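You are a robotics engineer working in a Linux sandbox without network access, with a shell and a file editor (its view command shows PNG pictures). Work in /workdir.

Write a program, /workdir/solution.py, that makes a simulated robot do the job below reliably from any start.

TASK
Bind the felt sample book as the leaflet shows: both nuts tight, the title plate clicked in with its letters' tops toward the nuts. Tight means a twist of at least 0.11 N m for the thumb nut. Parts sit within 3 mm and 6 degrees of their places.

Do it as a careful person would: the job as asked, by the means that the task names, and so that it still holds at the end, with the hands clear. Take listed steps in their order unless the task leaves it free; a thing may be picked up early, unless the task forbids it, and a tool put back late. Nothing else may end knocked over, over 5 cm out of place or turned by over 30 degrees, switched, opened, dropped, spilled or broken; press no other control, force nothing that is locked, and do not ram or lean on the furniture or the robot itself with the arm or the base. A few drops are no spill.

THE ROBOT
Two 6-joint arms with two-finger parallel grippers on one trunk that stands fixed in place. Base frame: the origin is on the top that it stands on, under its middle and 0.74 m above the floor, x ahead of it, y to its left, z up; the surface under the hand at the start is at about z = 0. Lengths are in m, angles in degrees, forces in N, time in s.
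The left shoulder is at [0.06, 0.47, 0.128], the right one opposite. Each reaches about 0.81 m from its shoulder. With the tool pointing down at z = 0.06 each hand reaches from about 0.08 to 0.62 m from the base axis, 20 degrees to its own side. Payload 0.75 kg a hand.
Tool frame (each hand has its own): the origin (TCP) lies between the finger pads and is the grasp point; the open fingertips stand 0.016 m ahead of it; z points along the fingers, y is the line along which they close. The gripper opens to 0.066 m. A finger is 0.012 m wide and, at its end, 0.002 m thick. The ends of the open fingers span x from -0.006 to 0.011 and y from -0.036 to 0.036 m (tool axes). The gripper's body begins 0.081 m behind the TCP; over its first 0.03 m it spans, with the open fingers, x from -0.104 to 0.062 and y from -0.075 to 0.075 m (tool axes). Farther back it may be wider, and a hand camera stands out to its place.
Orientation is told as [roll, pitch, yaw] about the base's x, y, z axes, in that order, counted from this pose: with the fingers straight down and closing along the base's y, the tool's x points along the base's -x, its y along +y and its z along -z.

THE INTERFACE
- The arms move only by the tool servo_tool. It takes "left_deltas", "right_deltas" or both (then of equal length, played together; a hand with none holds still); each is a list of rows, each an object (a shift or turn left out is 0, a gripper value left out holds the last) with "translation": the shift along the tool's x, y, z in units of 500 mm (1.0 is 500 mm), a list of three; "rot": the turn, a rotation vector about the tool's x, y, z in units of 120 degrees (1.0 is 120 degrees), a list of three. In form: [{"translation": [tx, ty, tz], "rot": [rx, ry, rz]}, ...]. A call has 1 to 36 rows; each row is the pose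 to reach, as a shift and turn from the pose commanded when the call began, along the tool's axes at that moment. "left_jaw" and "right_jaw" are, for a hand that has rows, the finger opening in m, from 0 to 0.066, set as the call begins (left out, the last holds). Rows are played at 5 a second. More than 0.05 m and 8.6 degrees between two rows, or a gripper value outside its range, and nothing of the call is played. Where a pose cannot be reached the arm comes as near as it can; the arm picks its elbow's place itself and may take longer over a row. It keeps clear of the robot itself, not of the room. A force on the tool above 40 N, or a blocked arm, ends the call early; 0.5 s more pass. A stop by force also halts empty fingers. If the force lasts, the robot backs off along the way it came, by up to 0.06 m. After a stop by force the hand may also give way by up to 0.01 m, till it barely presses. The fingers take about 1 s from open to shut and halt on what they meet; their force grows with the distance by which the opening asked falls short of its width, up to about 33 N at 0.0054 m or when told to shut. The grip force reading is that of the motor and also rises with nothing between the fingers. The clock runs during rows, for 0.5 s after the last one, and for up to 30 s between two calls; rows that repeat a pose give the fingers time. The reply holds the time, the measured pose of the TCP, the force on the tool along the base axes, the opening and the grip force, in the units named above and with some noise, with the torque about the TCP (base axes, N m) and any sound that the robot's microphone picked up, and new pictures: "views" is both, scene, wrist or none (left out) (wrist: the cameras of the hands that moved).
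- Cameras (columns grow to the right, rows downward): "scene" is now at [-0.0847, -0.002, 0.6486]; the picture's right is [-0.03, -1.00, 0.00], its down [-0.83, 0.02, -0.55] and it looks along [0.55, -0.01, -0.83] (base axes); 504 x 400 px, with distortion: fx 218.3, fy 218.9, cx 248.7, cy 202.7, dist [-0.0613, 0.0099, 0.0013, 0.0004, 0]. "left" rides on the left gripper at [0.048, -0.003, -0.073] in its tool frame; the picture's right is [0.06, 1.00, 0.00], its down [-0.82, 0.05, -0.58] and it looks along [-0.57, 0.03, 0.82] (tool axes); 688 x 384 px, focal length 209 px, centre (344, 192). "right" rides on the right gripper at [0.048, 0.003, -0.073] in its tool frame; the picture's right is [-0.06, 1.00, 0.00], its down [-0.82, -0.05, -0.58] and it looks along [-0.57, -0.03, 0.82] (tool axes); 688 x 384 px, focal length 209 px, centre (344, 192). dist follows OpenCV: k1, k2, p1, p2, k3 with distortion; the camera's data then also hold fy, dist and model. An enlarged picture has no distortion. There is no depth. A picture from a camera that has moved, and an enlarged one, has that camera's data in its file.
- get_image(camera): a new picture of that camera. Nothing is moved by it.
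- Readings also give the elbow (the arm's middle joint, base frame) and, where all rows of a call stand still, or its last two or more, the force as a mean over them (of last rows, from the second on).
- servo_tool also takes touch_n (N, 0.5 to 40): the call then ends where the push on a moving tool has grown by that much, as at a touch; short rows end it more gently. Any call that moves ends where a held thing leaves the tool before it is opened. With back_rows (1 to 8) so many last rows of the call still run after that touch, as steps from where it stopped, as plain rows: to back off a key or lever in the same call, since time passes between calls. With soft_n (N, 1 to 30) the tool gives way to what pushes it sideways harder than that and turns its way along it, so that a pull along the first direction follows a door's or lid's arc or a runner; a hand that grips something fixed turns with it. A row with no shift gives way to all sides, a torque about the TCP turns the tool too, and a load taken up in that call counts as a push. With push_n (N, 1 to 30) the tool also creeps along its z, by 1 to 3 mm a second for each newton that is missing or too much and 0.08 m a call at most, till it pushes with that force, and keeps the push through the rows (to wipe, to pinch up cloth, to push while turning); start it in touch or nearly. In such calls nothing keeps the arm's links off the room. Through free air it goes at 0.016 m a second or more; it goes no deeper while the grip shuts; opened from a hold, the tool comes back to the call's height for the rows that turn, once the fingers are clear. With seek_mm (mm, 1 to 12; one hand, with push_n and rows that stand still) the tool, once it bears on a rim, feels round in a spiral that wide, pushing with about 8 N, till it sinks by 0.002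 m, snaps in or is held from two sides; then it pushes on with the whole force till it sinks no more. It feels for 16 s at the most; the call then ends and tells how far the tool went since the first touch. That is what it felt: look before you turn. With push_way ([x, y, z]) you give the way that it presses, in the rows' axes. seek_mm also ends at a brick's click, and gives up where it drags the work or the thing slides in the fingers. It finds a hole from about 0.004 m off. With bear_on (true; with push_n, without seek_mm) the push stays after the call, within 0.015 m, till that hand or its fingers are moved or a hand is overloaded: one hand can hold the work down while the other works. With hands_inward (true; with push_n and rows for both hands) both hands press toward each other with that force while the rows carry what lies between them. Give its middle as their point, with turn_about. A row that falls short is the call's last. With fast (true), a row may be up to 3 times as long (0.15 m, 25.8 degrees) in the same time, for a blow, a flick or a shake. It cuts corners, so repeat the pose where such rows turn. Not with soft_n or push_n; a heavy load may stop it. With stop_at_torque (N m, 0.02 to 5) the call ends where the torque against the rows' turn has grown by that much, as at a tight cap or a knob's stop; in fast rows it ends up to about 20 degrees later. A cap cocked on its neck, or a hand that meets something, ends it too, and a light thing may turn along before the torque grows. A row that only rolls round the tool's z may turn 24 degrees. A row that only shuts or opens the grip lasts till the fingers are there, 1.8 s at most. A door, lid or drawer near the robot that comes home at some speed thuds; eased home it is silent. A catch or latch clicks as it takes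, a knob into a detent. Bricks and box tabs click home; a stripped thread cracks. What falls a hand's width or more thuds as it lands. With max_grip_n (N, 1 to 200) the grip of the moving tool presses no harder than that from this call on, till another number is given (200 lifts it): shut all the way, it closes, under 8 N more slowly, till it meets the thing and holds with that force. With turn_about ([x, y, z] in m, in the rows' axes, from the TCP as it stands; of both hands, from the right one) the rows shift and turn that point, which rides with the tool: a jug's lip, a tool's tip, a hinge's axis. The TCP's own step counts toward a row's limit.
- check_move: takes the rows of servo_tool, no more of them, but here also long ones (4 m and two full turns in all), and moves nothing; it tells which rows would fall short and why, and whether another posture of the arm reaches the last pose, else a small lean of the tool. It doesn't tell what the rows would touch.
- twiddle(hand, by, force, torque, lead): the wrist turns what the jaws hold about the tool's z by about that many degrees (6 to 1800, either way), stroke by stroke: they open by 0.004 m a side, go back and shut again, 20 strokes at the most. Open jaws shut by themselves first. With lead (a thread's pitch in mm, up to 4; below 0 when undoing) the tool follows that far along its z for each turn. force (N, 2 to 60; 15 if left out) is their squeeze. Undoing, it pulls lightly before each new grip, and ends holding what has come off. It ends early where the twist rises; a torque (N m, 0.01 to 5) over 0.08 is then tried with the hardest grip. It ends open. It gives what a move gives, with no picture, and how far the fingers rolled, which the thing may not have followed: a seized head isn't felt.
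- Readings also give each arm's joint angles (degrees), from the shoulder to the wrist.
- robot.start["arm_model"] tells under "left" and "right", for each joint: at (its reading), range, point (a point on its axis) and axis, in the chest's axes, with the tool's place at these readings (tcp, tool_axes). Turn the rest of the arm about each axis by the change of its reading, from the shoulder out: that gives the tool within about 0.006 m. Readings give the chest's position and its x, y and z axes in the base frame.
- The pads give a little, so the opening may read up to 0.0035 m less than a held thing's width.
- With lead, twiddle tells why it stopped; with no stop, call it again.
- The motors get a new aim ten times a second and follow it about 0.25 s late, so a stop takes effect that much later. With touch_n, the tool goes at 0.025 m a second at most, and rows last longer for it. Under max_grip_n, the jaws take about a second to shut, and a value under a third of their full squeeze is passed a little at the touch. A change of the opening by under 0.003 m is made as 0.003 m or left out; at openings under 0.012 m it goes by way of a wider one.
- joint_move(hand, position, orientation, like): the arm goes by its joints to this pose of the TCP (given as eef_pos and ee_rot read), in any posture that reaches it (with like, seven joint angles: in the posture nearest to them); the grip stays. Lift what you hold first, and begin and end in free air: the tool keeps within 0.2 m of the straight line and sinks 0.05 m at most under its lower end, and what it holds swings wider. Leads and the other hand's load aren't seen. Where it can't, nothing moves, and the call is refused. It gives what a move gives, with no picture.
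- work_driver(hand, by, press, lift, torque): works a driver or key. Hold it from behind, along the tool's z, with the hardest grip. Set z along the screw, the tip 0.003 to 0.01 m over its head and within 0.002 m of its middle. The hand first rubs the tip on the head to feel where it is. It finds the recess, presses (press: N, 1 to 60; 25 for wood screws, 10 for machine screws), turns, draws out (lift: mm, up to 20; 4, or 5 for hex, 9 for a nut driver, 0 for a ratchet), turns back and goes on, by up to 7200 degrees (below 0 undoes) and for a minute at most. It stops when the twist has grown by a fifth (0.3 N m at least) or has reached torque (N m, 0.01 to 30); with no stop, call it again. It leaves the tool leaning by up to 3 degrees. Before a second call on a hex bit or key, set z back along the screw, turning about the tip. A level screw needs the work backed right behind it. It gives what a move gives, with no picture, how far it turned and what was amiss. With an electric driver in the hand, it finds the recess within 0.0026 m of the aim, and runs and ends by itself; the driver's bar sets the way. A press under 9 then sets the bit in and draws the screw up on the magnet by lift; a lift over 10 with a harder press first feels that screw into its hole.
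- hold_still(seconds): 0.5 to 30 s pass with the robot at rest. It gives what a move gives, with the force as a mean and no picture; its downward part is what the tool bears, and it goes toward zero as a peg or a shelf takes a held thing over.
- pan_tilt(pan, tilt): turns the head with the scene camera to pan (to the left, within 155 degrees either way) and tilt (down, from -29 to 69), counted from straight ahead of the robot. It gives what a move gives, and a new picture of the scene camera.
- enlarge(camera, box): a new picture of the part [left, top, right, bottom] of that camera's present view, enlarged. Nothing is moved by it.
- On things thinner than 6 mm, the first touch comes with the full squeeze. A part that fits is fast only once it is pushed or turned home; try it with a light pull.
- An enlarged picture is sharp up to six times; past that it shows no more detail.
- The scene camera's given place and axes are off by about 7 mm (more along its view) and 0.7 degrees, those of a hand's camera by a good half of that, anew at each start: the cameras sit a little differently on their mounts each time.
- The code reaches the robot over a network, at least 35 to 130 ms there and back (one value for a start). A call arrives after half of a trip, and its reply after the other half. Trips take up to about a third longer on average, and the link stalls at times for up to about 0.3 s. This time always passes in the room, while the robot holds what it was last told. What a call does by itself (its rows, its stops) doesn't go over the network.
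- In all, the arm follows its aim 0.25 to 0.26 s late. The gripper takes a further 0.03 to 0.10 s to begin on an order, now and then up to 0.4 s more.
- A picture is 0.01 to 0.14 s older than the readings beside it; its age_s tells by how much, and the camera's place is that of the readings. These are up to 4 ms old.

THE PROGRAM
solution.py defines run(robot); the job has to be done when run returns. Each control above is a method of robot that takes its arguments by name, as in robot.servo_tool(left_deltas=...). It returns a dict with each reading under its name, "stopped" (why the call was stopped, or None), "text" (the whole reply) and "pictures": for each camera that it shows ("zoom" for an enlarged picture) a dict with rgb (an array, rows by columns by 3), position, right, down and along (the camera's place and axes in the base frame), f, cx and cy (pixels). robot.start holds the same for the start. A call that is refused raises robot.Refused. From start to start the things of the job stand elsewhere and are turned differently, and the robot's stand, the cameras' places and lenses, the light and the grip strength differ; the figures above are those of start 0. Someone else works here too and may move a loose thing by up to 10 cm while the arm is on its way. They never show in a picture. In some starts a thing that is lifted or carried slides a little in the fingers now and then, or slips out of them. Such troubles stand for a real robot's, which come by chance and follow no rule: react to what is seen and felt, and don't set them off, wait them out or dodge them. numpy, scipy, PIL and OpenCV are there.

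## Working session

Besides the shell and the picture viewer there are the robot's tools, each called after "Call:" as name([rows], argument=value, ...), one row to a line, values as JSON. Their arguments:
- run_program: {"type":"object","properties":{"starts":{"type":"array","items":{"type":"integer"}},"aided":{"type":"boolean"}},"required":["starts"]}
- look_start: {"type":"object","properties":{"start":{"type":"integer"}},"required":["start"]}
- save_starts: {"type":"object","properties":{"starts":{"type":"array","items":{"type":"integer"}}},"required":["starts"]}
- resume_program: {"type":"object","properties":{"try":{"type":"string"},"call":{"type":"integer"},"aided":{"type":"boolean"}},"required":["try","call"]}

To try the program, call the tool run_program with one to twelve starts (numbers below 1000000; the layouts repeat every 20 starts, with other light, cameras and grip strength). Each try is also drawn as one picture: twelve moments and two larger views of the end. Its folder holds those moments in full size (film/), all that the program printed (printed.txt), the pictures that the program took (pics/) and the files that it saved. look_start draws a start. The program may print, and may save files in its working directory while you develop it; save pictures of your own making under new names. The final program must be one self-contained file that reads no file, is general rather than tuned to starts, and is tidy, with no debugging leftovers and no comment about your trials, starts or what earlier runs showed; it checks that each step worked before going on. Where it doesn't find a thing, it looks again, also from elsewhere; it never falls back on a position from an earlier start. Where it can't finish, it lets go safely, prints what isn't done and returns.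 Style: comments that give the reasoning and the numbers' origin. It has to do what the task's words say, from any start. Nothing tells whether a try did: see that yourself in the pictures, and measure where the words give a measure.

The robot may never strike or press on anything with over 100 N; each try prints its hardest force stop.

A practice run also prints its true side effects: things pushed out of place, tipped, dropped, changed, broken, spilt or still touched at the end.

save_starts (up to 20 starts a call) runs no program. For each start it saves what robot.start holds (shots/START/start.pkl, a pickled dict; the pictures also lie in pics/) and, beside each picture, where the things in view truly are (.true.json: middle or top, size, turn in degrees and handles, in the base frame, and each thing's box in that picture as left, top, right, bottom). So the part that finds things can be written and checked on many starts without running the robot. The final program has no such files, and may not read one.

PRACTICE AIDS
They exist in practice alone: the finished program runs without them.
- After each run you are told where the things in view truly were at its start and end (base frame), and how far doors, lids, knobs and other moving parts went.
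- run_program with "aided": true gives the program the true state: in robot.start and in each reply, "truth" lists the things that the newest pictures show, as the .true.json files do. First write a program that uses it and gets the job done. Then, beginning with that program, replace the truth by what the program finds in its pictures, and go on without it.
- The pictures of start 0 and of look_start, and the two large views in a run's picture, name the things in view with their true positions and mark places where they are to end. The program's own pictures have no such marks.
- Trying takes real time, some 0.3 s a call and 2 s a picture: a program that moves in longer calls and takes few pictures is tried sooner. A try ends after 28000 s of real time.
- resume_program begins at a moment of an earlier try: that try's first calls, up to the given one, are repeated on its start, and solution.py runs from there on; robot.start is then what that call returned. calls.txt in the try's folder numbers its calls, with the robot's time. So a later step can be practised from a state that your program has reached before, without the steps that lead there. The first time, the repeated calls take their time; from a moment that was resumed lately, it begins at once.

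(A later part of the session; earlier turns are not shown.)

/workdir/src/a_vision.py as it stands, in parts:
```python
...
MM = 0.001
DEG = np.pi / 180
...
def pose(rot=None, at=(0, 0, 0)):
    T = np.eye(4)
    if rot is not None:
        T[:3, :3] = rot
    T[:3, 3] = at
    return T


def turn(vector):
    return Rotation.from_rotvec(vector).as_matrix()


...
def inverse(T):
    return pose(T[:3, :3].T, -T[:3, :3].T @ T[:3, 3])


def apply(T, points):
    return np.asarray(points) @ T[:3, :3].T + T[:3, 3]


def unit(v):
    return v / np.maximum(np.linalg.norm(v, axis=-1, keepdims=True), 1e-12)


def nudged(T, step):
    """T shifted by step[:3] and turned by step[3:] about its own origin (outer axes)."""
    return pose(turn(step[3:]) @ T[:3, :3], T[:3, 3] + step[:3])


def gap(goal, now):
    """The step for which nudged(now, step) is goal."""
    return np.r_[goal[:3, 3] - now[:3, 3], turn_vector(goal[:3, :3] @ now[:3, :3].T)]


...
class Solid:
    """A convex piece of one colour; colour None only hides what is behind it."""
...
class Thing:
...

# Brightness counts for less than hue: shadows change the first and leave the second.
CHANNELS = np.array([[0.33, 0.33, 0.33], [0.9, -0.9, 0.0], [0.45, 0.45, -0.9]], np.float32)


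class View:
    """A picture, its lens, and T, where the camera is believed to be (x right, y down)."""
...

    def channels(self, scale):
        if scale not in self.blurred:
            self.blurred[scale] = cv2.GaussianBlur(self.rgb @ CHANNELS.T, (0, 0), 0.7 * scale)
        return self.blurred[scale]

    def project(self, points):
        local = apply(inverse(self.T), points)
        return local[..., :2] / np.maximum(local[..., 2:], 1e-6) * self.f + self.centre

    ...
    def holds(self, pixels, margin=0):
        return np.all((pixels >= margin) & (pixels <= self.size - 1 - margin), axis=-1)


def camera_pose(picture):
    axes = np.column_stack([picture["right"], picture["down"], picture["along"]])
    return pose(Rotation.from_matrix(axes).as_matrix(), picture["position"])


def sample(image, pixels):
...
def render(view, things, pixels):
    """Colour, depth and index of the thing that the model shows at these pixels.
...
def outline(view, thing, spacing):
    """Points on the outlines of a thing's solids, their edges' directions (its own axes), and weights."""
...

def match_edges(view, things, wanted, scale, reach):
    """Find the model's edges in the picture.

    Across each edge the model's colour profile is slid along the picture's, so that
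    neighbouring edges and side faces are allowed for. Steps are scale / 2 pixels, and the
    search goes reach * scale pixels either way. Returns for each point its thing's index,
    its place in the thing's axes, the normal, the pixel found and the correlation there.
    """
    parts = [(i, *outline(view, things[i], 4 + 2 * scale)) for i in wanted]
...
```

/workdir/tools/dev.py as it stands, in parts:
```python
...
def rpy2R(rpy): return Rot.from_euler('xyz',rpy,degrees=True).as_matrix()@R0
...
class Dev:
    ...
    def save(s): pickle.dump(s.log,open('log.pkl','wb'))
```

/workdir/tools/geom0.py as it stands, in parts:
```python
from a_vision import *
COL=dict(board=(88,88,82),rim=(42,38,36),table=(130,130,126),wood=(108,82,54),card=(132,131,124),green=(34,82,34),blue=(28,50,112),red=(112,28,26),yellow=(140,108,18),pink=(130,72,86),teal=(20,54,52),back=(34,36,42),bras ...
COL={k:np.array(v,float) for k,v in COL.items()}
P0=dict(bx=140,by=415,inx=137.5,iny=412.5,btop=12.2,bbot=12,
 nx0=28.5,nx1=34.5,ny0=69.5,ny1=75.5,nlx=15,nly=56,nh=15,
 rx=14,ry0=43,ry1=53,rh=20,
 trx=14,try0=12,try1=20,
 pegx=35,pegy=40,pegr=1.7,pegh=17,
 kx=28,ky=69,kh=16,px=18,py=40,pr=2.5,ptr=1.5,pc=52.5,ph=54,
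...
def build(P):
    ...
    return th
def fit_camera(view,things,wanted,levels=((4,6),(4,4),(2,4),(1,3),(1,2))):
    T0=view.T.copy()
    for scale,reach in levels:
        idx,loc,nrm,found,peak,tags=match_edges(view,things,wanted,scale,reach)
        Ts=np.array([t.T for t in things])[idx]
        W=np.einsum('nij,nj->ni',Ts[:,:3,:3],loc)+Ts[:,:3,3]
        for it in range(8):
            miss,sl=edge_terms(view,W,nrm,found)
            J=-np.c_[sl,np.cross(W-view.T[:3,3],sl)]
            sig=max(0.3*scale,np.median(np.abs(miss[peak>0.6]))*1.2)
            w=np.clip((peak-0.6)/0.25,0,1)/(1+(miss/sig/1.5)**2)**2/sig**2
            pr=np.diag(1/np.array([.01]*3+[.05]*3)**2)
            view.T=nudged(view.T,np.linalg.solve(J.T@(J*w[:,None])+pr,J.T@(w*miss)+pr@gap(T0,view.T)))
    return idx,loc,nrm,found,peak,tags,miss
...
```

View /workdir/pics/m.png

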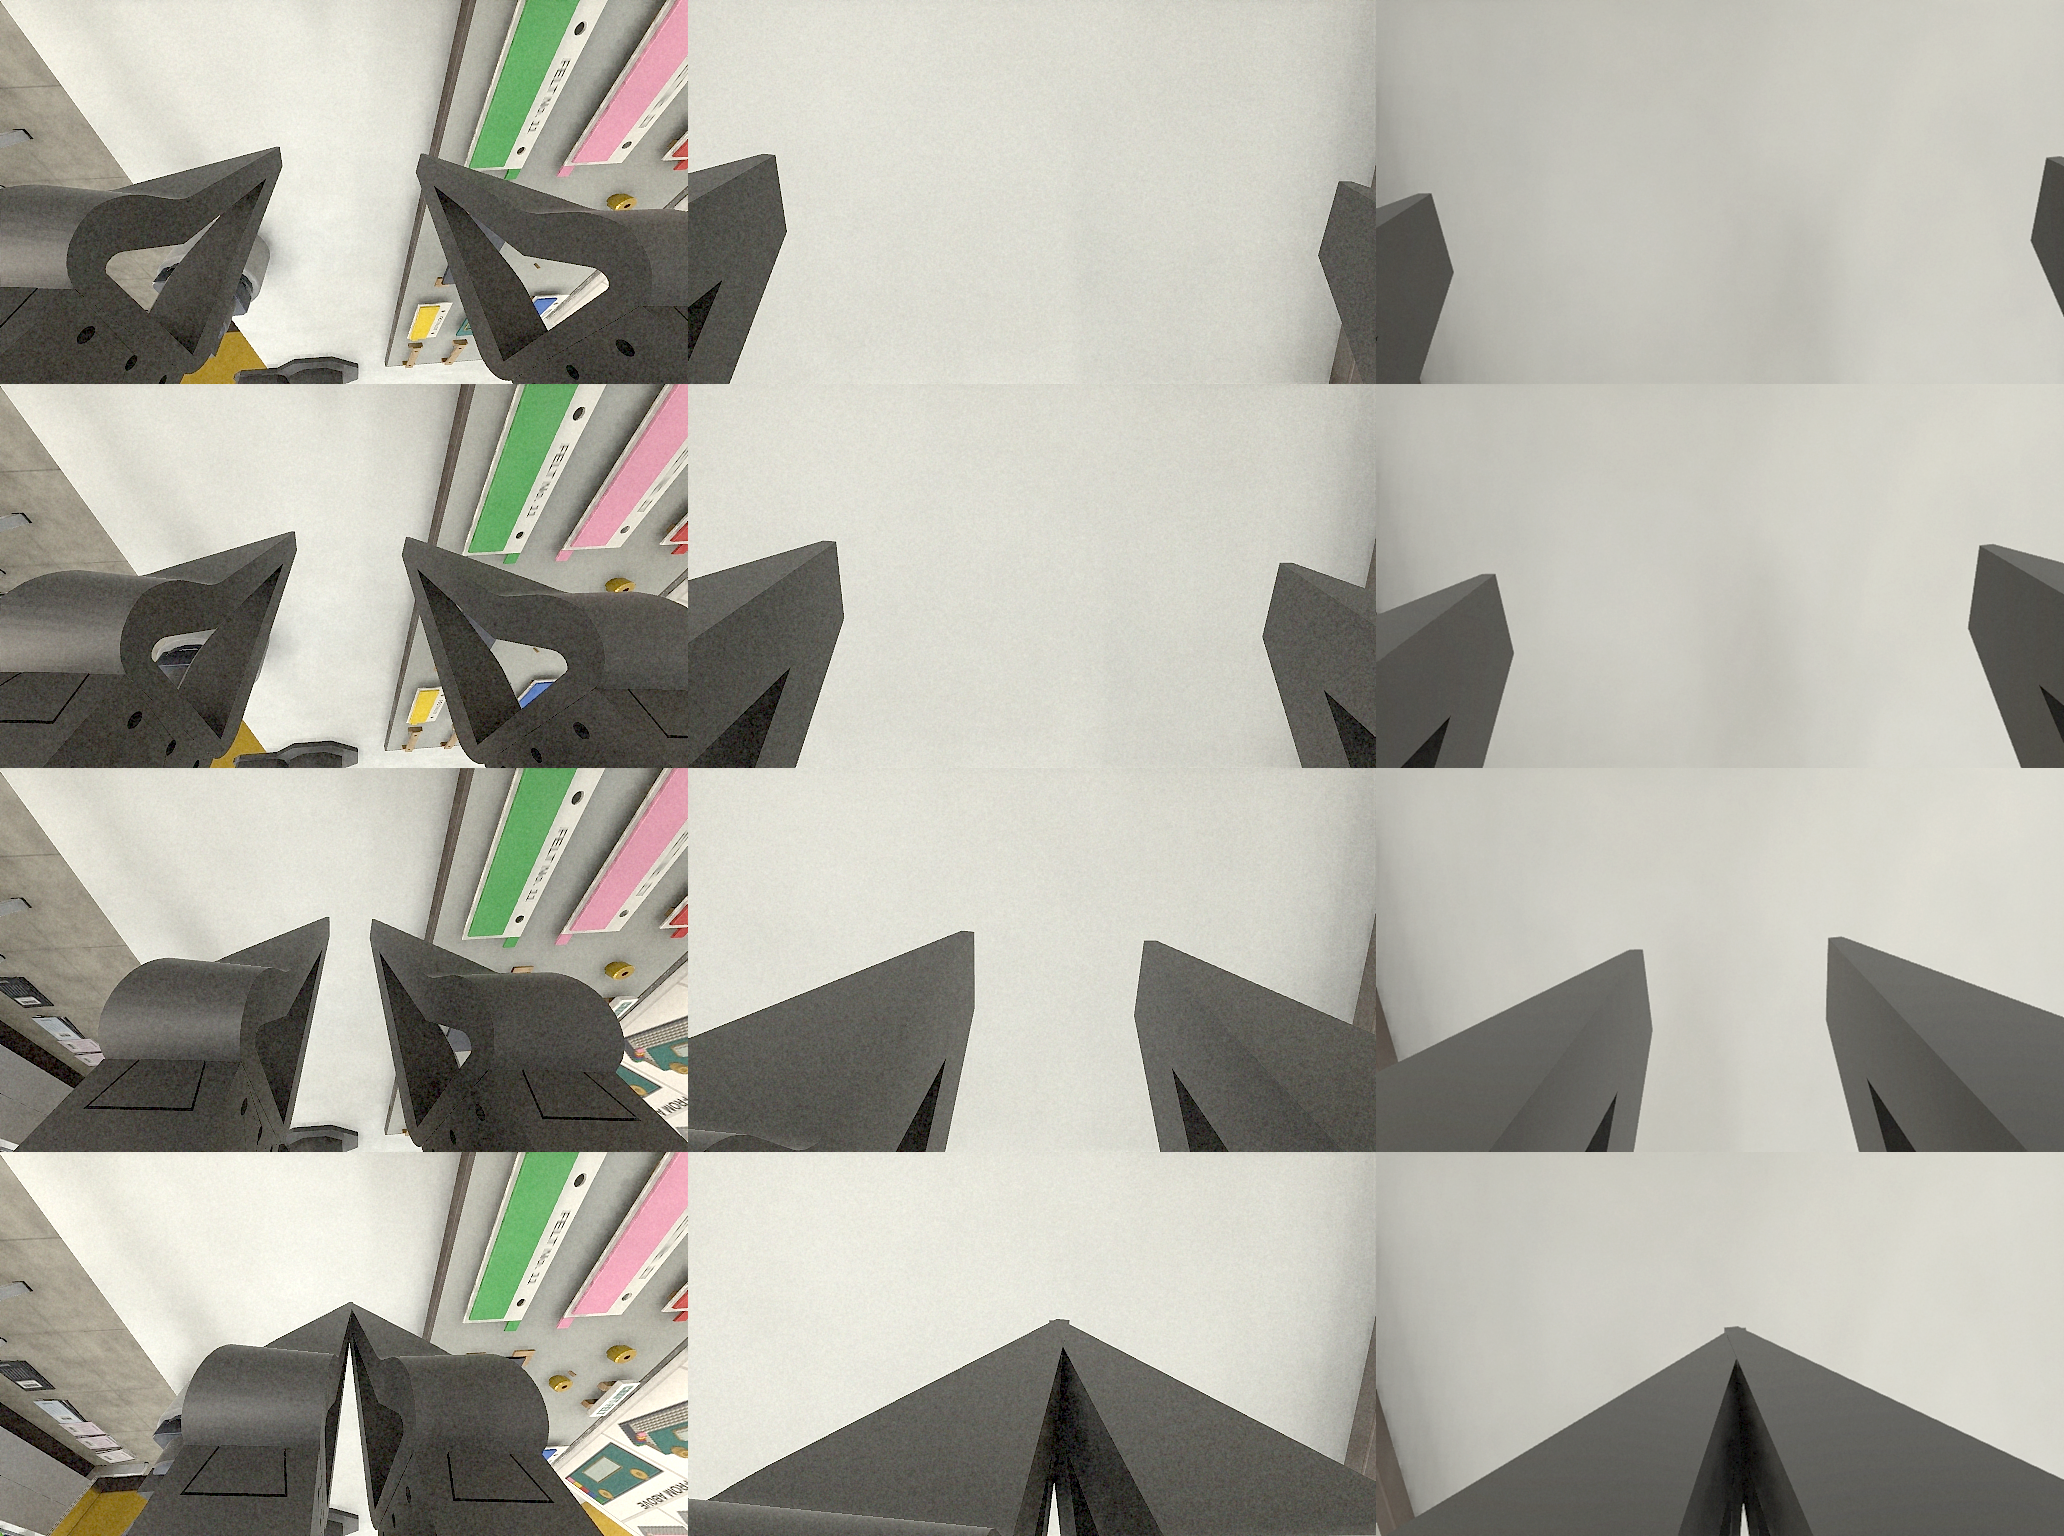

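```bash
cd /workdir; cat > tools/kin0.py <<'EOF'
import sys,pickle; sys.path[:0]=['src','tools']
from a_vision import *
from dev import rpy2R
J6=[0,1,3,4,5,6]
class Kin:
    def __init__(s,start,h):
        m=start['arm_model'][h]
        C=pose(None,[0,0,0.128])
        s.at=np.array(m['at'])[J6]*DEG; s.pt=apply(C,np.array(m['point'])[J6]); s.ax=unit(np.array(m['axis'])[J6])
        s.T=C@pose(Rotation.from_matrix(np.array(m['tool_axes']).T).as_matrix(),m['tcp'])
    def fk(s,q):
        M=np.eye(4); ax=[];pt=[]
        for a,p,d in zip(s.ax,s.pt,q-s.at):
            ax.append(M[:3,:3]@a); pt.append(apply(M,p))
            R=turn(a*d); M=M@pose(R,p-R@p)
        T=M@s.T; ax=np.array(ax); pt=np.array(pt)
        return T,np.vstack([np.cross(ax,T[:3,3]-pt).T,ax.T])
    def ik(s,G,q):
        for i in range(20):
            T,J=s.fk(q); q=q+np.linalg.solve(J,gap(G,T))
        return q
    def fine(s,r,h):
        q0=np.array(r[h+'_joint angles'])[J6]*DEG
        T,J=s.fk(q0); e=gap(pose(rpy2R(r[h+'_ee_rot']),r[h+'_eef_pos']),T)
        w=1/np.array([1e-4]*3+[0.1*DEG]*3)
        A=np.vstack([J*w[:,None],np.eye(6)/(0.1*DEG)])
        return q0+np.linalg.lstsq(A,np.r_[e*w,np.zeros(6)],rcond=None)[0],e
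EOF
cat > tools/t2.py <<'EOF'
from kin0 import *
np.set_printoptions(suppress=True,linewidth=200,precision=2)
st=pickle.load(open('shots/0/start.pkl','rb'))
k=Kin(st,'left')
print(np.linalg.norm(np.diff(np.vstack([k.pt,k.T[:3,3]]),axis=0),axis=1)*1000)
L=pickle.load(open('runs/006_start0/log.pkl','rb'))
qp=None
for l in L:
    r=l['reply']
    if 'left_eef_pos' not in r or l['tag'] is None: continue
    q,e=k.fine(r,'left')
    qc=k.ik(pose(l['cmd']['left'][1],l['cmd']['left'][0]),q)
    if qp is not None: print(l['tag'],'cmd-q',(qc-q)/DEG,'moved',(q-qp)/DEG,'fine-q',q/DEG-np.array(r['left_joint angles'])[J6])
    qp=q
print(q/DEG, k.fk(q)[1][:3]*DEG*1000)
EOF
python3 tools/t2.py
```

```text
[ 48.   305.86 200.03 100.03 104.72  95.01]
f52 cmd-q [-0.11 -0.5   0.59  0.64 -0.27 -0.59] moved [ 0.01 -0.04  0.03 -0.11  0.02  0.08] fine-q [ 0.05 -0.03  0.02  0.04  0.03 -0.01]
f20 cmd-q [-0.11 -0.54  0.62  0.74 -0.33 -0.61] moved [ 0.    0.04 -0.03 -0.1   0.06  0.02] fine-q [ 0.05  0.01 -0.01  0.04 -0.02  0.02]
f0 cmd-q [-0.13 -0.49  0.51  0.6  -0.11 -0.49] moved [ 0.02 -0.06  0.11  0.15 -0.22 -0.12] fine-q [-0.03  0.05  0.   -0.01 -0.03 -0.  ]
f66 cmd-q [-0.23  0.18 -0.51  0.06  0.25 -0.22] moved [-33.59 -16.86   5.41   0.52  11.43 -33.97] fine-q [-0.02 -0.01  0.01  0.   -0.    0.03]
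f52 cmd-q [-0.24  0.23 -0.52  0.09  0.28 -0.22] moved [ 0.01 -0.05  0.   -0.03 -0.03  0.01] fine-q [-0.01  0.04  0.02 -0.03 -0.03  0.04]
f20 cmd-q [-0.22  0.28 -0.5   0.06  0.27 -0.21] moved [-0.02 -0.05 -0.02  0.02  0.01 -0.01] fine-q [-0.03 -0.    0.   -0.   -0.02  0.03]
f0 cmd-q [-0.21  0.26 -0.47  0.07  0.28 -0.21] moved [-0.01  0.02 -0.03 -0.01 -0.01 -0.  ] fine-q [-0.04  0.01 -0.03 -0.01 -0.03  0.02]
s cmd-q [-0.17  0.65 -0.71  0.39 -0.12 -0.02] moved [ 18.36  47.37 -49.15   6.1   -8.29  16.28] fine-q [ 0.03 -0.02  0.02 -0.01 -0.02  0.  ]
hold cmd-q [-0.19  0.61 -0.58  0.39 -0.12 -0.03] moved [ 0.02  0.04 -0.13  0.01  0.01  0.01] fine-q [ 0.05  0.02 -0.01 -0.   -0.01  0.02]
hold cmd-q [-0.2   0.56 -0.48  0.36 -0.13 -0.03] moved [ 0.    0.05 -0.1   0.02  0.   -0.  ] fine-q [ 0.05 -0.03 -0.01  0.02 -0.01  0.02]
hold cmd-q [-0.21  0.49 -0.38  0.36 -0.11 -0.04] moved [ 0.02  0.08 -0.1   0.   -0.01  0.01] fine-q [ 0.06  0.05 -0.01  0.03 -0.02  0.03]
s0 cmd-q [-0.4   0.43 -0.4   0.4  -0.03 -0.23] moved [-0.02  0.27 -0.34 -0.    0.08 -0.  ] fine-q [ 0.05  0.01 -0.05  0.02 -0.04  0.02]
s0 cmd-q [-0.29  0.32 -0.25  0.36 -0.11 -0.22] moved [-0.3   0.32 -0.5   0.06  0.24 -0.2 ] fine-q [ 0.04  0.03  0.05 -0.01  0.    0.02]
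s0 cmd-q [-0.31  0.34 -0.2   0.39 -0.1  -0.23] moved [-0.18  0.19 -0.41  0.01  0.16 -0.18] fine-q [-0.04  0.03 -0.06 -0.01 -0.04  0.04]
s0 cmd-q [-0.27  0.51 -0.44  0.39 -0.08 -0.2 ] moved [-0.23  0.04 -0.12  0.02  0.16 -0.21] fine-q [ 0.03 -0.03  0.02  0.02  0.02  0.02]
s0 cmd-q [-0.31  0.35 -0.08  0.38 -0.27 -0.27] moved [-0.16  0.37 -0.73  0.04  0.35 -0.12] fine-q [-0.03  0.04 -0.01 -0.04 -0.03  0.  ]
s0 cmd-q [-0.12  0.11  0.32  0.35 -0.45 -0.09] moved [ 0.    0.02 -0.03  0.    0.01  0.  ] fine-q [-0.03 -0.04 -0.04 -0.04 -0.02  0.01]
s0 cmd-q [ 0.09 -0.12  0.68  0.3  -0.51  0.11] moved [-0.01  0.02 -0.    0.02 -0.11 -0.01] fine-q [-0.04 -0.02 -0.04 -0.02 -0.02 -0.  ]
s0 cmd-q [ 0.18 -0.33  0.97  0.27 -0.51  0.2 ] moved [ 0.11  0.    0.07 -0.   -0.17  0.1 ] fine-q [-0.03 -0.02 -0.07 -0.02  0.01 -0.  ]
s0 cmd-q [ 0.22 -0.52  0.83  0.22 -0.47  0.3 ] moved [ 0.16 -0.02  0.49  0.02 -0.2   0.1 ] fine-q [ 0.03 -0.04  0.02 -0.    0.   -0.  ]
s0 cmd-q [ 0.24 -0.73  0.65  0.18 -0.31  0.33] moved [ 0.18  0.01  0.53  0.01 -0.33  0.16] fine-q [ 0.01 -0.03 -0.05  0.01 -0.02 -0.04]
s0 cmd-q [ 0.13 -0.9   0.64  0.17 -0.31  0.19] moved [ 0.31 -0.04  0.36 -0.02 -0.17  0.34] fine-q [ 0.02  0.03  0.01 -0.01  0.01 -0.  ]
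s0 cmd-q [ 0.23 -1.1   0.52  0.14 -0.23  0.25] moved [ 0.11 -0.01  0.46 -0.   -0.23  0.13] fine-q [ 0.03  0.02 -0.03 -0.02 -0.02  0.03]
s0 cmd-q [ 0.11 -1.28  0.52  0.11 -0.32  0.16] moved [ 0.33 -0.02  0.34 -0.   -0.07  0.3 ] fine-q [-0.04 -0.    0.01 -0.02  0.01  0.02]
s0 cmd-q [-0.24 -0.65 -0.51  0.22  0.04 -0.21] moved [-0.27 -0.02  0.   -0.01  0.12 -0.23] fine-q [-0.01 -0.02  0.02 -0.03  0.03 -0.01]
s1 cmd-q [-0.29 -1.01  0.17  0.22 -0.25 -0.17] moved [-0.06  0.01 -0.07  0.03  0.06 -0.18] fine-q [ 0.02 -0.02 -0.05 -0.   -0.01  0.01]
s1 cmd-q [-0.31 -1.31  0.32  0.27 -0.2  -0.21] moved [-0.09 -0.07  0.45 -0.02 -0.28 -0.11] fine-q [ 0.03  0.02 -0.   -0.02  0.01  0.  ]
s1 cmd-q [-0.34 -1.41  0.61  0.27 -0.39 -0.26] moved [-0.09 -0.25  0.3   0.03 -0.04 -0.1 ] fine-q [ 0.04 -0.03 -0.    0.01 -0.03 -0.  ]
s1 cmd-q [-0.29 -1.4   0.53  0.35 -0.25 -0.13] moved [-0.16 -0.37  0.67 -0.05 -0.36 -0.29] fine-q [-0.02  0.   -0.04 -0.03  0.01  0.01]
s1 cmd-q [-0.21 -1.18  0.15  0.35 -0.02 -0.06] moved [-0.2  -0.57  0.96  0.04 -0.45 -0.23] fine-q [-0.03  0.04 -0.07  0.01 -0.04 -0.02]
s1 cmd-q [-0.08 -0.8  -0.44  0.32  0.18  0.1 ] moved [-0.01 -0.03  0.01 -0.    0.02 -0.  ] fine-q [-0.03  0.01 -0.07  0.   -0.02 -0.02]
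s1 cmd-q [ 0.05 -0.42 -0.9   0.3   0.29  0.24] moved [-0.01 -0.03 -0.12 -0.02  0.11  0.01] fine-q [-0.04 -0.02  0.01 -0.01 -0.01 -0.01]
s1 cmd-q [ 0.15 -0.07 -0.75  0.24  0.2   0.26] moved [ 0.01  0.01 -0.75  0.03  0.32  0.13] fine-q [-0.03 -0.02 -0.03  0.02  0.01  0.02]
s1 cmd-q [ 0.2   0.27 -0.32  0.21 -0.03  0.23] moved [ 0.07  0.01 -1.03 -0.01  0.45  0.19] fine-q [ 0.04 -0.   -0.07  0.   -0.04  0.01]
s1 cmd-q [ 0.27  0.5  -0.53  0.16  0.01  0.35] moved [ 0.04  0.14 -0.39  0.02  0.19  0.03] fine-q [-0.02 -0.07  0.04  0.02  0.06  0.04]
s1 cmd-q [ 0.16  0.42 -0.53  0.16  0.09  0.22] moved [ 0.23  0.45 -0.61 -0.03  0.16  0.28] fine-q [ 0.01 -0.02  0.02 -0.01  0.02  0.02]
s1 cmd-q [ 0.2   0.32 -0.42  0.14  0.11  0.27] moved [ 0.07  0.46 -0.73 -0.02  0.22  0.1 ] fine-q [-0.02 -0.06 -0.01 -0.02  0.03  0.02]
s1 cmd-q [ 0.26  0.36 -0.46  0.07  0.05  0.34] moved [ 0.06  0.33 -0.59  0.04  0.3   0.08] fine-q [ 0.04 -0.02  0.01  0.01  0.03  0.  ]
s1 cmd-q [-0.09 -0.75  0.53  0.15 -0.2  -0.12] moved [ 0.01  0.01  0.87  0.02 -0.46  0.  ] fine-q [ 0.04 -0.02 -0.02  0.03 -0.03  0.01]
s2 cmd-q [-0.1  -0.83  0.27  0.16  0.08 -0.09] moved [ 0.01 -0.01  0.02 -0.02  0.04  0.01] fine-q [ 0.05 -0.03 -0.01  0.01  0.01  0.01]
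s2 cmd-q [-0.09 -0.89  0.07  0.14  0.02 -0.05] moved [-0.01 -0.02 -0.04  0.01  0.4  -0.  ] fine-q [ 0.04 -0.05 -0.04  0.02  0.    0.01]
s2 cmd-q [-0.11 -0.94 -0.19  0.13  0.03 -0.02] moved [ 0.02 -0.04  0.01 -0.01  0.32  0.01] fine-q [0.06 0.01 0.06 0.01 0.02 0.02]
s2 cmd-q [-0.08 -1.04 -0.29  0.13 -0.11  0.07] moved [-0.02  0.01 -0.15 -0.01  0.48 -0.05] fine-q [ 0.04  0.02  0.01 -0.   -0.   -0.03]
s2 cmd-q [-0.09 -1.08 -0.32  0.11 -0.06  0.1 ] moved [ 0.01 -0.03 -0.22  0.    0.28  0.02] fine-q [ 0.05 -0.01 -0.01  0.   -0.02 -0.01]
s2 cmd-q [-0.09 -0.98 -0.03  0.12 -0.41  0.06] moved [-0.   -0.02 -0.03  0.    0.01  0.  ] fine-q [ 0.04 -0.03 -0.04  0.   -0.01 -0.01]
s2 cmd-q [-0.07 -0.85  0.17  0.13 -0.27  0.03] moved [-0.02 -0.05  0.05  0.01 -0.47 -0.01] fine-q [ 0.02  0.02  0.01  0.01  0.02 -0.02]
s2 cmd-q [-0.1  -0.77  0.46  0.16 -0.36 -0.03] moved [ 0.03  0.01 -0.04 -0.02 -0.24  0.02] fine-q [ 0.05  0.03 -0.03 -0.01 -0.02 -0.  ]
s2 cmd-q [-0.08 -0.67  0.56  0.19 -0.22 -0.05] moved [-0.03 -0.01  0.14 -0.01 -0.47 -0.02] fine-q [ 0.03  0.02  0.   -0.02  0.01 -0.02]
s2 cmd-q [-0.08 -0.57  0.61  0.21 -0.35 -0.09] moved [ 0.   -0.01  0.2   0.   -0.19 -0.01] fine-q [ 0.03  0.    0.   -0.02  0.02 -0.03]
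s2 cmd-q [-0.07 -0.47  0.81  0.21 -0.53 -0.17] moved [-0.01 -0.01  0.03  0.02 -0.14  0.04] fine-q [ 0.02 -0.    0.03 -0.01 -0.03  0.02]
s2 cmd-q [-0.08 -0.37  0.65  0.22 -0.4  -0.19] moved [ 0.01 -0.01  0.4   0.   -0.46 -0.02] fine-q [ 0.03 -0.01  0.02 -0.    0.02 -0.  ]
s2 cmd-q [-0.07 -0.29  0.84  0.25 -0.39 -0.03] moved [-0.    0.02  0.04 -0.01 -0.34 -0.2 ] fine-q [ 0.03  0.01 -0.04 -0.02 -0.02 -0.  ]
s2 cmd-q [-0.07 -0.56  0.09  0.21  0.04  0.09] moved [ 0.   -0.01  0.05 -0.    0.55 -0.  ] fine-q [ 0.03 -0.01  0.01 -0.02  0.02 -0.  ]
[ 60.33  30.29  72.41   6.18  67.42 -31.8 ] [[-8.21 -0.28 -2.26 -2.74 -1.82  0.  ]
 [-4.28  0.5   3.97 -1.65  2.91 -0.  ]
 [-0.   -9.25 -5.71  0.34 -0.59  0.  ]]
```

```bash
cd /workdir; cat > tools/t3.py <<'EOF'
from kin0 import *
from PIL import Image
np.set_printoptions(suppress=True,linewidth=200,precision=3)
st=pickle.load(open('shots/0/start.pkl','rb'))
k=Kin(st,'left')
L=pickle.load(open('runs/006_start0/log.pkl','rb'))
E=[];TAU=[]
for l in L:
    r=l['reply']
    if 'left_eef_pos' not in r or l['tag'] is None or l['tag'][0] not in 'sh': continue
    q,e=k.fine(r,'left')
    qc=k.ik(pose(l['cmd']['left'][1],l['cmd']['left'][0]),q)
    E.append((qc-q)/DEG); TAU.append(k.fk(q)[1].T@np.r_[r['left_force'],r['left_torque']])
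E=np.array(E);TAU=np.array(TAU)
for j in range(6):
    a,b=np.polyfit(E[:,j],TAU[:,j],1); print(j,'Nm/deg',round(a,3),'zero at',round(-b/a,3),'res',np.std(TAU[:,j]-a*E[:,j]-b).round(3),'range',TAU[:,j].min().round(2),TAU[:,j].max().round(2))
# finger tips over the starts
ims=[]
for s in range(20):
    st=pickle.load(open(f'shots/{s}/start.pkl','rb'))
    row=[]
    for h in('left','right'):
        p=st['pictures'][h]
        M=inverse(pose(rpy2R(st[h+'_ee_rot']),st[h+'_eef_pos']))@camera_pose(p)
        if s<3: print(s,h,M[:3,3]*1000,M[:3,:3].T.ravel(),p['f'])
        row+= [p['rgb'][130:185,255:300],p['rgb'][130:185,395:440]]
    ims.append(np.hstack(row))
a=np.vstack([np.hstack(ims[i:i+2]) for i in range(0,20,2)])
Image.fromarray(a).resize((a.shape[1]*3,a.shape[0]*3),Image.NEAREST).point(lambda v:min(255,int(255*(v/150)**0.6))).save('pics/m.png')
EOF
python3 tools/t3.py
```

```text
0 Nm/deg -0.433 zero at -0.044 res 0.25 range -0.44 0.66
1 Nm/deg 0.215 zero at -1.773 res 0.738 range -1.42 2.0
2 Nm/deg -2.963 zero at 0.099 res 1.066 range -2.75 2.83
3 Nm/deg -0.188 zero at 0.145 res 0.091 range -0.24 0.22
4 Nm/deg 2.622 zero at -0.149 res 1.092 range -2.09 1.74
5 Nm/deg -0.003 zero at -0.496 res 0.023 range -0.06 0.06
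0 left [ 47.058  -3.035 -73.561] [ 0.06   0.998 -0.    -0.816  0.049 -0.576 -0.575  0.035  0.818] 208.6
0 right [ 47.973   3.057 -72.862] [-0.058  0.998 -0.001 -0.816 -0.047 -0.576 -0.575 -0.033  0.817] 208.6
1 left [ 48.432  -2.245 -74.113] [ 0.058  0.998 -0.    -0.817  0.047 -0.575 -0.574  0.033  0.818] 208.6
1 right [ 47.514   2.636 -72.332] [-0.062  0.998  0.    -0.817 -0.05  -0.575 -0.574 -0.036  0.818] 208.6
2 left [ 47.332  -1.813 -73.922] [ 0.06   0.998  0.    -0.816  0.049 -0.576 -0.575  0.034  0.818] 208.6
2 right [ 47.724   2.649 -72.73 ] [-0.059  0.998 -0.    -0.817 -0.048 -0.575 -0.574 -0.034  0.818] 208.6
```

View /workdir/pics/m.png

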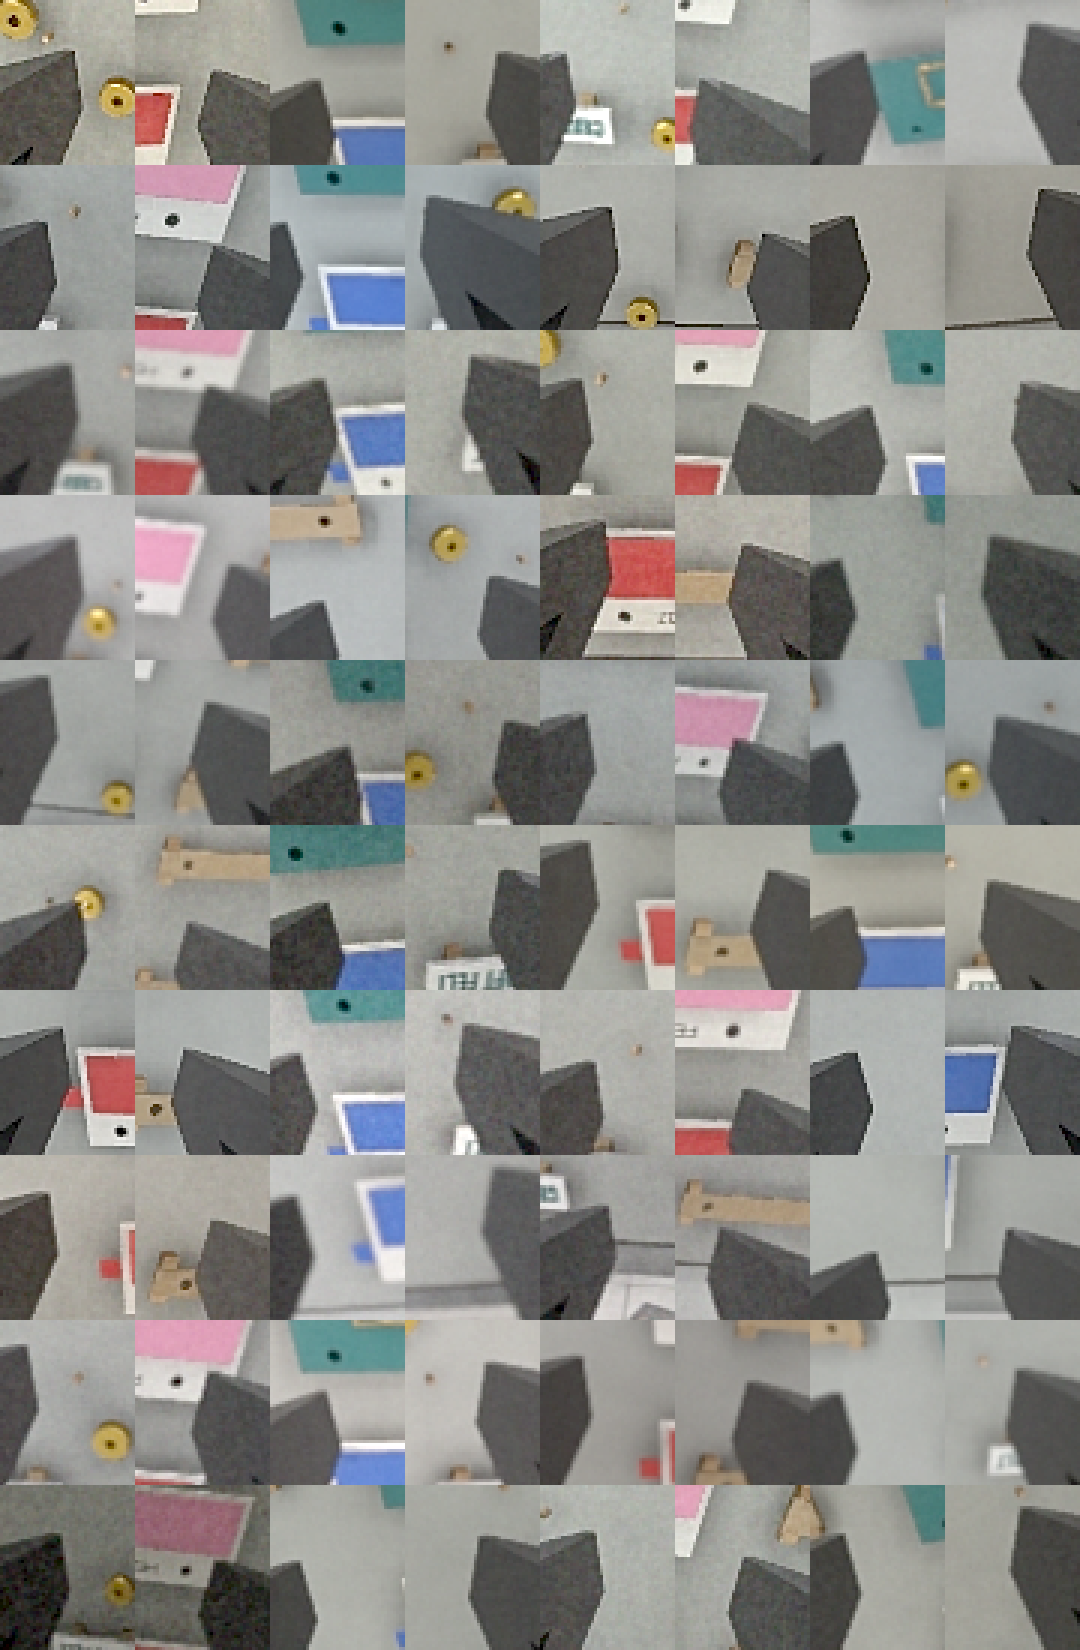

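```bash
cd /workdir; python3 - <<'EOF'
s=open('src/a_vision.py').read()
s=s.replace('''# Brightness counts for less than hue: shadows change the first and leave the second.
CHANNELS = np.array([[0.33, 0.33, 0.33], [0.9, -0.9, 0.0], [0.45, 0.45, -0.9]], np.float32)
''','''OPPONENTS = np.array([[1, -1, 0], [0.55, 0.55, -1.1]], np.float32)


def tones(rgb):
    """Log brightness and two hue ratios. A shadow changes the first and leaves the others."""
    light = rgb.mean(-1, keepdims=True) + 20
    return np.concatenate([np.log(light), rgb @ OPPONENTS.T / light], -1)
''')
s=s.replace('''    def channels(self, scale):
        if scale not in self.blurred:
            self.blurred[scale] = cv2.GaussianBlur(self.rgb @ CHANNELS.T, (0, 0), 0.7 * scale)
''','''    def tones(self, scale):
        if scale not in self.blurred:
            self.blurred[scale] = tones(cv2.GaussianBlur(self.rgb, (0, 0), 0.7 * scale))
''')
i=s.index('def match_edges')
s=s[:i]+'''class Edges:
    """The model's edges, looked for in a picture.

    Across each edge the model's colour profile is slid along the picture's, so that
    neighbouring edges and side faces are allowed for. Steps are scale / 2 pixels, and
    score holds the correlation for up to reach * scale pixels either way.
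    """

    def __init__(self, view, things, wanted, scale, reach):
        self.view, self.step, self.slide = view, scale / 2, int(2 * reach)
        parts = [(things[i].T, i, *outline(view, things[i], 3.5 + 1.5 * scale)) for i in wanted]
        index = np.concatenate([np.full(len(p), i) for _, i, p, _, _ in parts])
        tags = np.concatenate([p for _, _, _, _, p in parts])
        world = np.concatenate([apply(T, p) for T, _, p, _, _ in parts])
        ahead = np.concatenate([apply(T, p + d * 1e-4) for T, _, p, d, _ in parts])
        pixels = view.project(world)
        tangent = unit(view.project(ahead) - pixels)
        normal = tangent[:, ::-1] * [1, -1]

        def across(steps, sideways=0.0):
            return (pixels + sideways * tangent)[:, None] + steps[:, None] * normal[:, None]

        half = 8
        steps = (np.arange(-half, half) + 0.5) * self.step
        # The two profiles beside a point differ at corners, where an edge has no one normal.
        colour = render(view, things, np.stack([across(steps, -1.2), across(steps, 1.2)]))[0]
        depth = render(view, things, across(np.array([-0.02, 0.02])))[1].min(1)
        model = tones(colour.mean(0))
        jump = model[:, half] - model[:, half - 1]
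        use = (np.isfinite(model).all((1, 2)) & view.holds(across(steps[[0, -1]])).all(1)
               & (depth > apply(inverse(view.T), world)[:, 2] - 0.7 * MM)
               & (np.abs(colour[0] - colour[1]).max(2).mean(1) < 6)
               & (np.linalg.norm(jump, axis=1) > 0.12))
        pixels, tangent, normal, jump = pixels[use], tangent[use], normal[use], jump[use]
        self.index, self.points, self.tags = index[use], world[use], tags[use]
        self.pixels, self.normal = pixels, normal
        self.score = np.zeros((len(pixels), 2 * self.slide + 1))
        if not len(pixels):
            return
        # Where the hue changes, brightness gets little say, as shadows lie beside most parts.
        say = np.ones_like(jump)[:, None]
        say[:, 0, 0] = np.clip(1.1 - 3 * np.linalg.norm(jump[:, 1:], axis=1), 0.3, 1)
        model = tones(gaussian_filter1d(colour.mean(0)[use], 1.9, axis=1, mode="nearest"))
        model = np.diff(model, axis=1) * say
        steps = (np.arange(-half - self.slide, half + self.slide) + 0.5) * self.step
        seen = np.mean([sample(view.tones(scale), across(steps, s)) for s in (-1.5, 0, 1.5)], axis=0)
        window = np.hanning(2 * half + 1)[1:-1]
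        seen = np.lib.stride_tricks.sliding_window_view(np.diff(seen, axis=1) * say, len(window), axis=1)
        power = np.einsum("nwc,nwc,w->n", model, model, window)[:, None]
        # The added power keeps faint grain from correlating as well as a real edge.
        self.score = np.einsum("nscw,nwc,w->ns", seen, model, window) / np.sqrt(
            power * (np.einsum("nscw,nscw,w->ns", seen, seen, window) + 0.04 * power))

    def slopes(self, about):
        """How far each edge moves across itself (pixels) for a step of its thing about a point."""
        local = apply(inverse(self.view.T), self.points)
        flat = local[:, :2] / local[:, 2:]
        shift = np.c_[self.normal, -np.sum(self.normal * flat, axis=1)] * self.view.f / local[:, 2:]
        shift = shift @ self.view.T[:3, :3].T
        return np.c_[shift, np.cross(self.points - about, shift)]

    def vote(self, slopes, mean, spread):
        """The step, from a normal prior, that most edges agree with (cross-entropy search)."""
        random = np.random.default_rng(0)
        gain = np.pad(np.clip(self.score - 0.5, 0, None), ((0, 0), (1, 1)))
        rows = np.arange(len(gain))
        stiffness = np.linalg.inv(spread)
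        best, cloud = mean[None], spread
        for count in (1500, 500, 500, 300, 300, 300):
            tries = best[random.integers(len(best), size=count)]
            tries = np.vstack([best, tries + random.standard_normal((count, 6)) @ np.linalg.cholesky(cloud).T])
            columns = np.rint(tries @ slopes.T / self.step).astype(int) + self.slide + 1
            worth = gain[rows, columns.clip(0, gain.shape[1] - 1)].sum(1)
            worth -= 0.5 * np.einsum("ni,ij,nj->n", tries - mean, stiffness, tries - mean)
            best = tries[np.argsort(-worth)[:25]]
            cloud = 0.4 * np.cov(best.T) + 0.1 * cloud
        return best[0]

    def peaks(self, expected):
        """Each edge's offset (pixels) and correlation at its best peak near the expected offset."""
        offsets = np.arange(-self.slide, self.slide + 1) * self.step
        near = self.score - ((offsets - expected[:, None]) / (12 * self.step)) ** 2
        inner = self.score[:, 1:-1]
        summit = (inner >= self.score[:, :-2]) & (inner >= self.score[:, 2:])
        best = np.where(summit, near[:, 1:-1], -9).argmax(1) + 1
        rows = np.arange(len(best))
        before, peak, after = (self.score[rows, best + k] for k in (-1, 0, 1))
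        fine = np.clip(0.5 * (after - before) / np.maximum(2 * peak - before - after, 1e-6), -1, 1)
        return offsets[best] + fine * self.step, np.where(summit[rows, best - 1], peak, 0)
'''
open('src/a_vision.py','w').write(s)
s=open('tools/geom0.py').read()
s=s[:s.index('def fit_camera')]+'''
F0=dict(xa=7.5,xb=-2.5,t=1.2,xc=14,xd=-14,y1=2,y1b=2,y2=16,zt=16)
def fingers(opening,T,F=F0,calib=False):
    g=type('G',(),F); o=opening*500
    so=[]
    for s in(-1,1):
        tip=[(x,s*(o+y),g.zt) for x in(g.xa,g.xb) for y in(0,g.t)]
        base=[(g.xc,s*(o+g.y1),-14),(g.xd,s*(o+g.y1b),-14),(g.xc,s*(o+g.y2),-14),(g.xd,s*(o+g.y2),-14)]
        if calib: so.append(Solid(tip+base,np.array([20.,20,20])))
        else:
            so.append(Solid([(x,s*(o+y),17) for x in(8.5,-3.5) for y in(-1,2.5)]+[(x,s*(o+y),-70) for x in(23,-36) for y in(1,50)],None))
    return Thing('fingers',so,T)
def fit_camera(view,things,wanted,levels=((4,10),(2,5),(1,4),(1,2)),spread=np.diag(np.array([.006]*3+[.06]*3)**2),rigid=()):
    T0=view.T.copy()
    rel=[inverse(view.T)@things[i].T for i in rigid]
    for k,(scale,reach) in enumerate(levels):
        E=Edges(view,things,wanted,scale,reach)
        J=-E.slopes(view.T[:3,3]); mean=gap(T0,view.T)
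        step=E.vote(J,mean,spread) if k==0 and reach>4 else np.zeros(6)
        pr=np.linalg.inv(spread)
        for it in range(8):
            if it%3==0: off,peak=E.peaks(J@step)
            miss=off-J@step
            sig=max(0.25*scale,np.median(np.abs(miss[peak>0.6]))*1.2)
            w=np.clip((peak-0.55)/0.25,0,1)/(1+(miss/sig/2)**2)**2/sig**2/4
            step=np.linalg.solve(J.T@(J*w[:,None])+pr,J.T@(w*off)+pr@mean)
        view.T=nudged(view.T,step)
        for i,r in zip(rigid,rel): things[i].T=view.T@r
    E.found=E.pixels+E.normal*off[:,None]; E.peak=peak; E.miss=off-J@step
    E.cov=np.linalg.inv(J.T@(J*w[:,None])+pr)
    return E
def overlay(view,E,S=2,gain=1.6):
    im=cv2.resize(np.clip(view.rgb*gain,0,255).astype('u1'),None,fx=S,fy=S,interpolation=cv2.INTER_LINEAR)
    for f,n,m,p in zip(E.found,E.normal,E.miss,E.peak):
        a=f-n*m
        pt=lambda q:tuple(np.round(((q+0.5)*S-0.5)*16).astype(int))
        c=(255,0,0) if p<0.7 else (0,255,255) if abs(m)<0.5 else (255,0,255)
        cv2.circle(im,pt(a),16,c,-1,cv2.LINE_AA,4)
        if p>=0.7: cv2.line(im,pt(a),pt(a+n*m*4),c,1,cv2.LINE_AA,4)
    return im
'''
s=s.replace("board=(88,88,82)","board=(78,78,76)").replace("fx1=-9","fx1=-11").replace("gx=-24","gx=-25.5")
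open('tools/geom0.py','w').write(s)
EOF
cat > tools/t1.py <<'EOF'
from kin0 import *
import time
from geom0 import *
from PIL import Image
L=pickle.load(open('runs/004_start0/log.pkl','rb'))
base=build(P0)
B=inverse(pose(at=(0.365,-0.01,0)))
ims=[]
for l in L:
    r=l['reply']
    for c,p in r['pictures'].items():
        if c=='zoom': continue
        v=View(p,B@camera_pose(p)); T0=v.T.copy(); t=time.time()
        things=base+[fingers(r[c+'_opening'],B@pose(rpy2R(r[c+'_ee_rot']),r[c+'_eef_pos']))]
        E=fit_camera(v,things,range(len(base)),rigid=[len(base)])
        g=gap(v.T,T0)
        print(l['tag'],c,(g[:3]*1000).round(1),(g[3:]/DEG).round(2),len(E.peak),(E.peak>0.7).sum(),np.median(np.abs(E.miss[E.peak>0.7])).round(2),round(time.time()-t,2))
        if l['tag'] in 'aehiqo': ims.append(overlay(v,E,S=1.4))
Image.fromarray(np.vstack([np.hstack(ims[i:i+2]) for i in (0,2,4)])).save('pics/m.png')
EOF
python3 tools/t1.py
```

```text
a left [ 1.6 -3.1  3.9] [ 1.49 -2.12 -4.94] 652 643 0.12 0.24
b left [ 1.8 -4.   3.5] [ 1.28 -2.01 -5.65] 797 772 0.18 0.26
c left [ 1.8 -4.   3.1] [ 1.1  -1.93 -5.97] 663 610 0.17 0.24
d left [ 2.7 -1.5  3.2] [ 1.89 -1.55 -5.87] 641 537 0.2 0.23
e left [ 2.9 -3.2  3.1] [ 1.83 -1.46 -6.22] 568 443 0.23 0.22
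f left [12.1 -3.3 -2.4] [ 0.44  1.14 -3.79] 502 411 0.31 0.17
g left [ 5.3 -4.7 -0.9] [ 0.51 -0.12 -4.37] 527 377 0.27 0.18
h left [ 4.  -4.8 -0.1] [ 0.52 -0.37 -4.55] 536 375 0.31 0.19
i left [-3.  -3.4  1.5] [ 1.42 -1.94 -3.3 ] 492 425 0.23 0.19
j left [-3.  -3.3  1.5] [ 1.4  -1.91 -3.29] 491 419 0.21 0.19
k left [-1.7 -3.2  1. ] [ 0.36 -2.66 -4.81] 457 401 0.17 0.28
l left [-3.7 -4.2  3.5] [ 0.7  -2.6  -6.02] 408 375 0.12 0.23
m left [ 2.5 -1.8  4.7] [ 2.01 -1.95 -4.22] 533 514 0.12 0.2
n right [ 6.3 -3.6 -4.2] [-2.3   1.92  0.07] 626 606 0.14 0.21
o right [ 6.8 -4.3 -4.2] [-2.25  1.94  0.16] 708 669 0.2 0.24
p right [ 6.1 -4.4 -4.2] [-2.29  1.81  0.2 ] 731 684 0.3 0.25
q right [13.8 -5.8 -8.8] [-2.32  3.39 -0.09] 556 439 0.47 0.2
```

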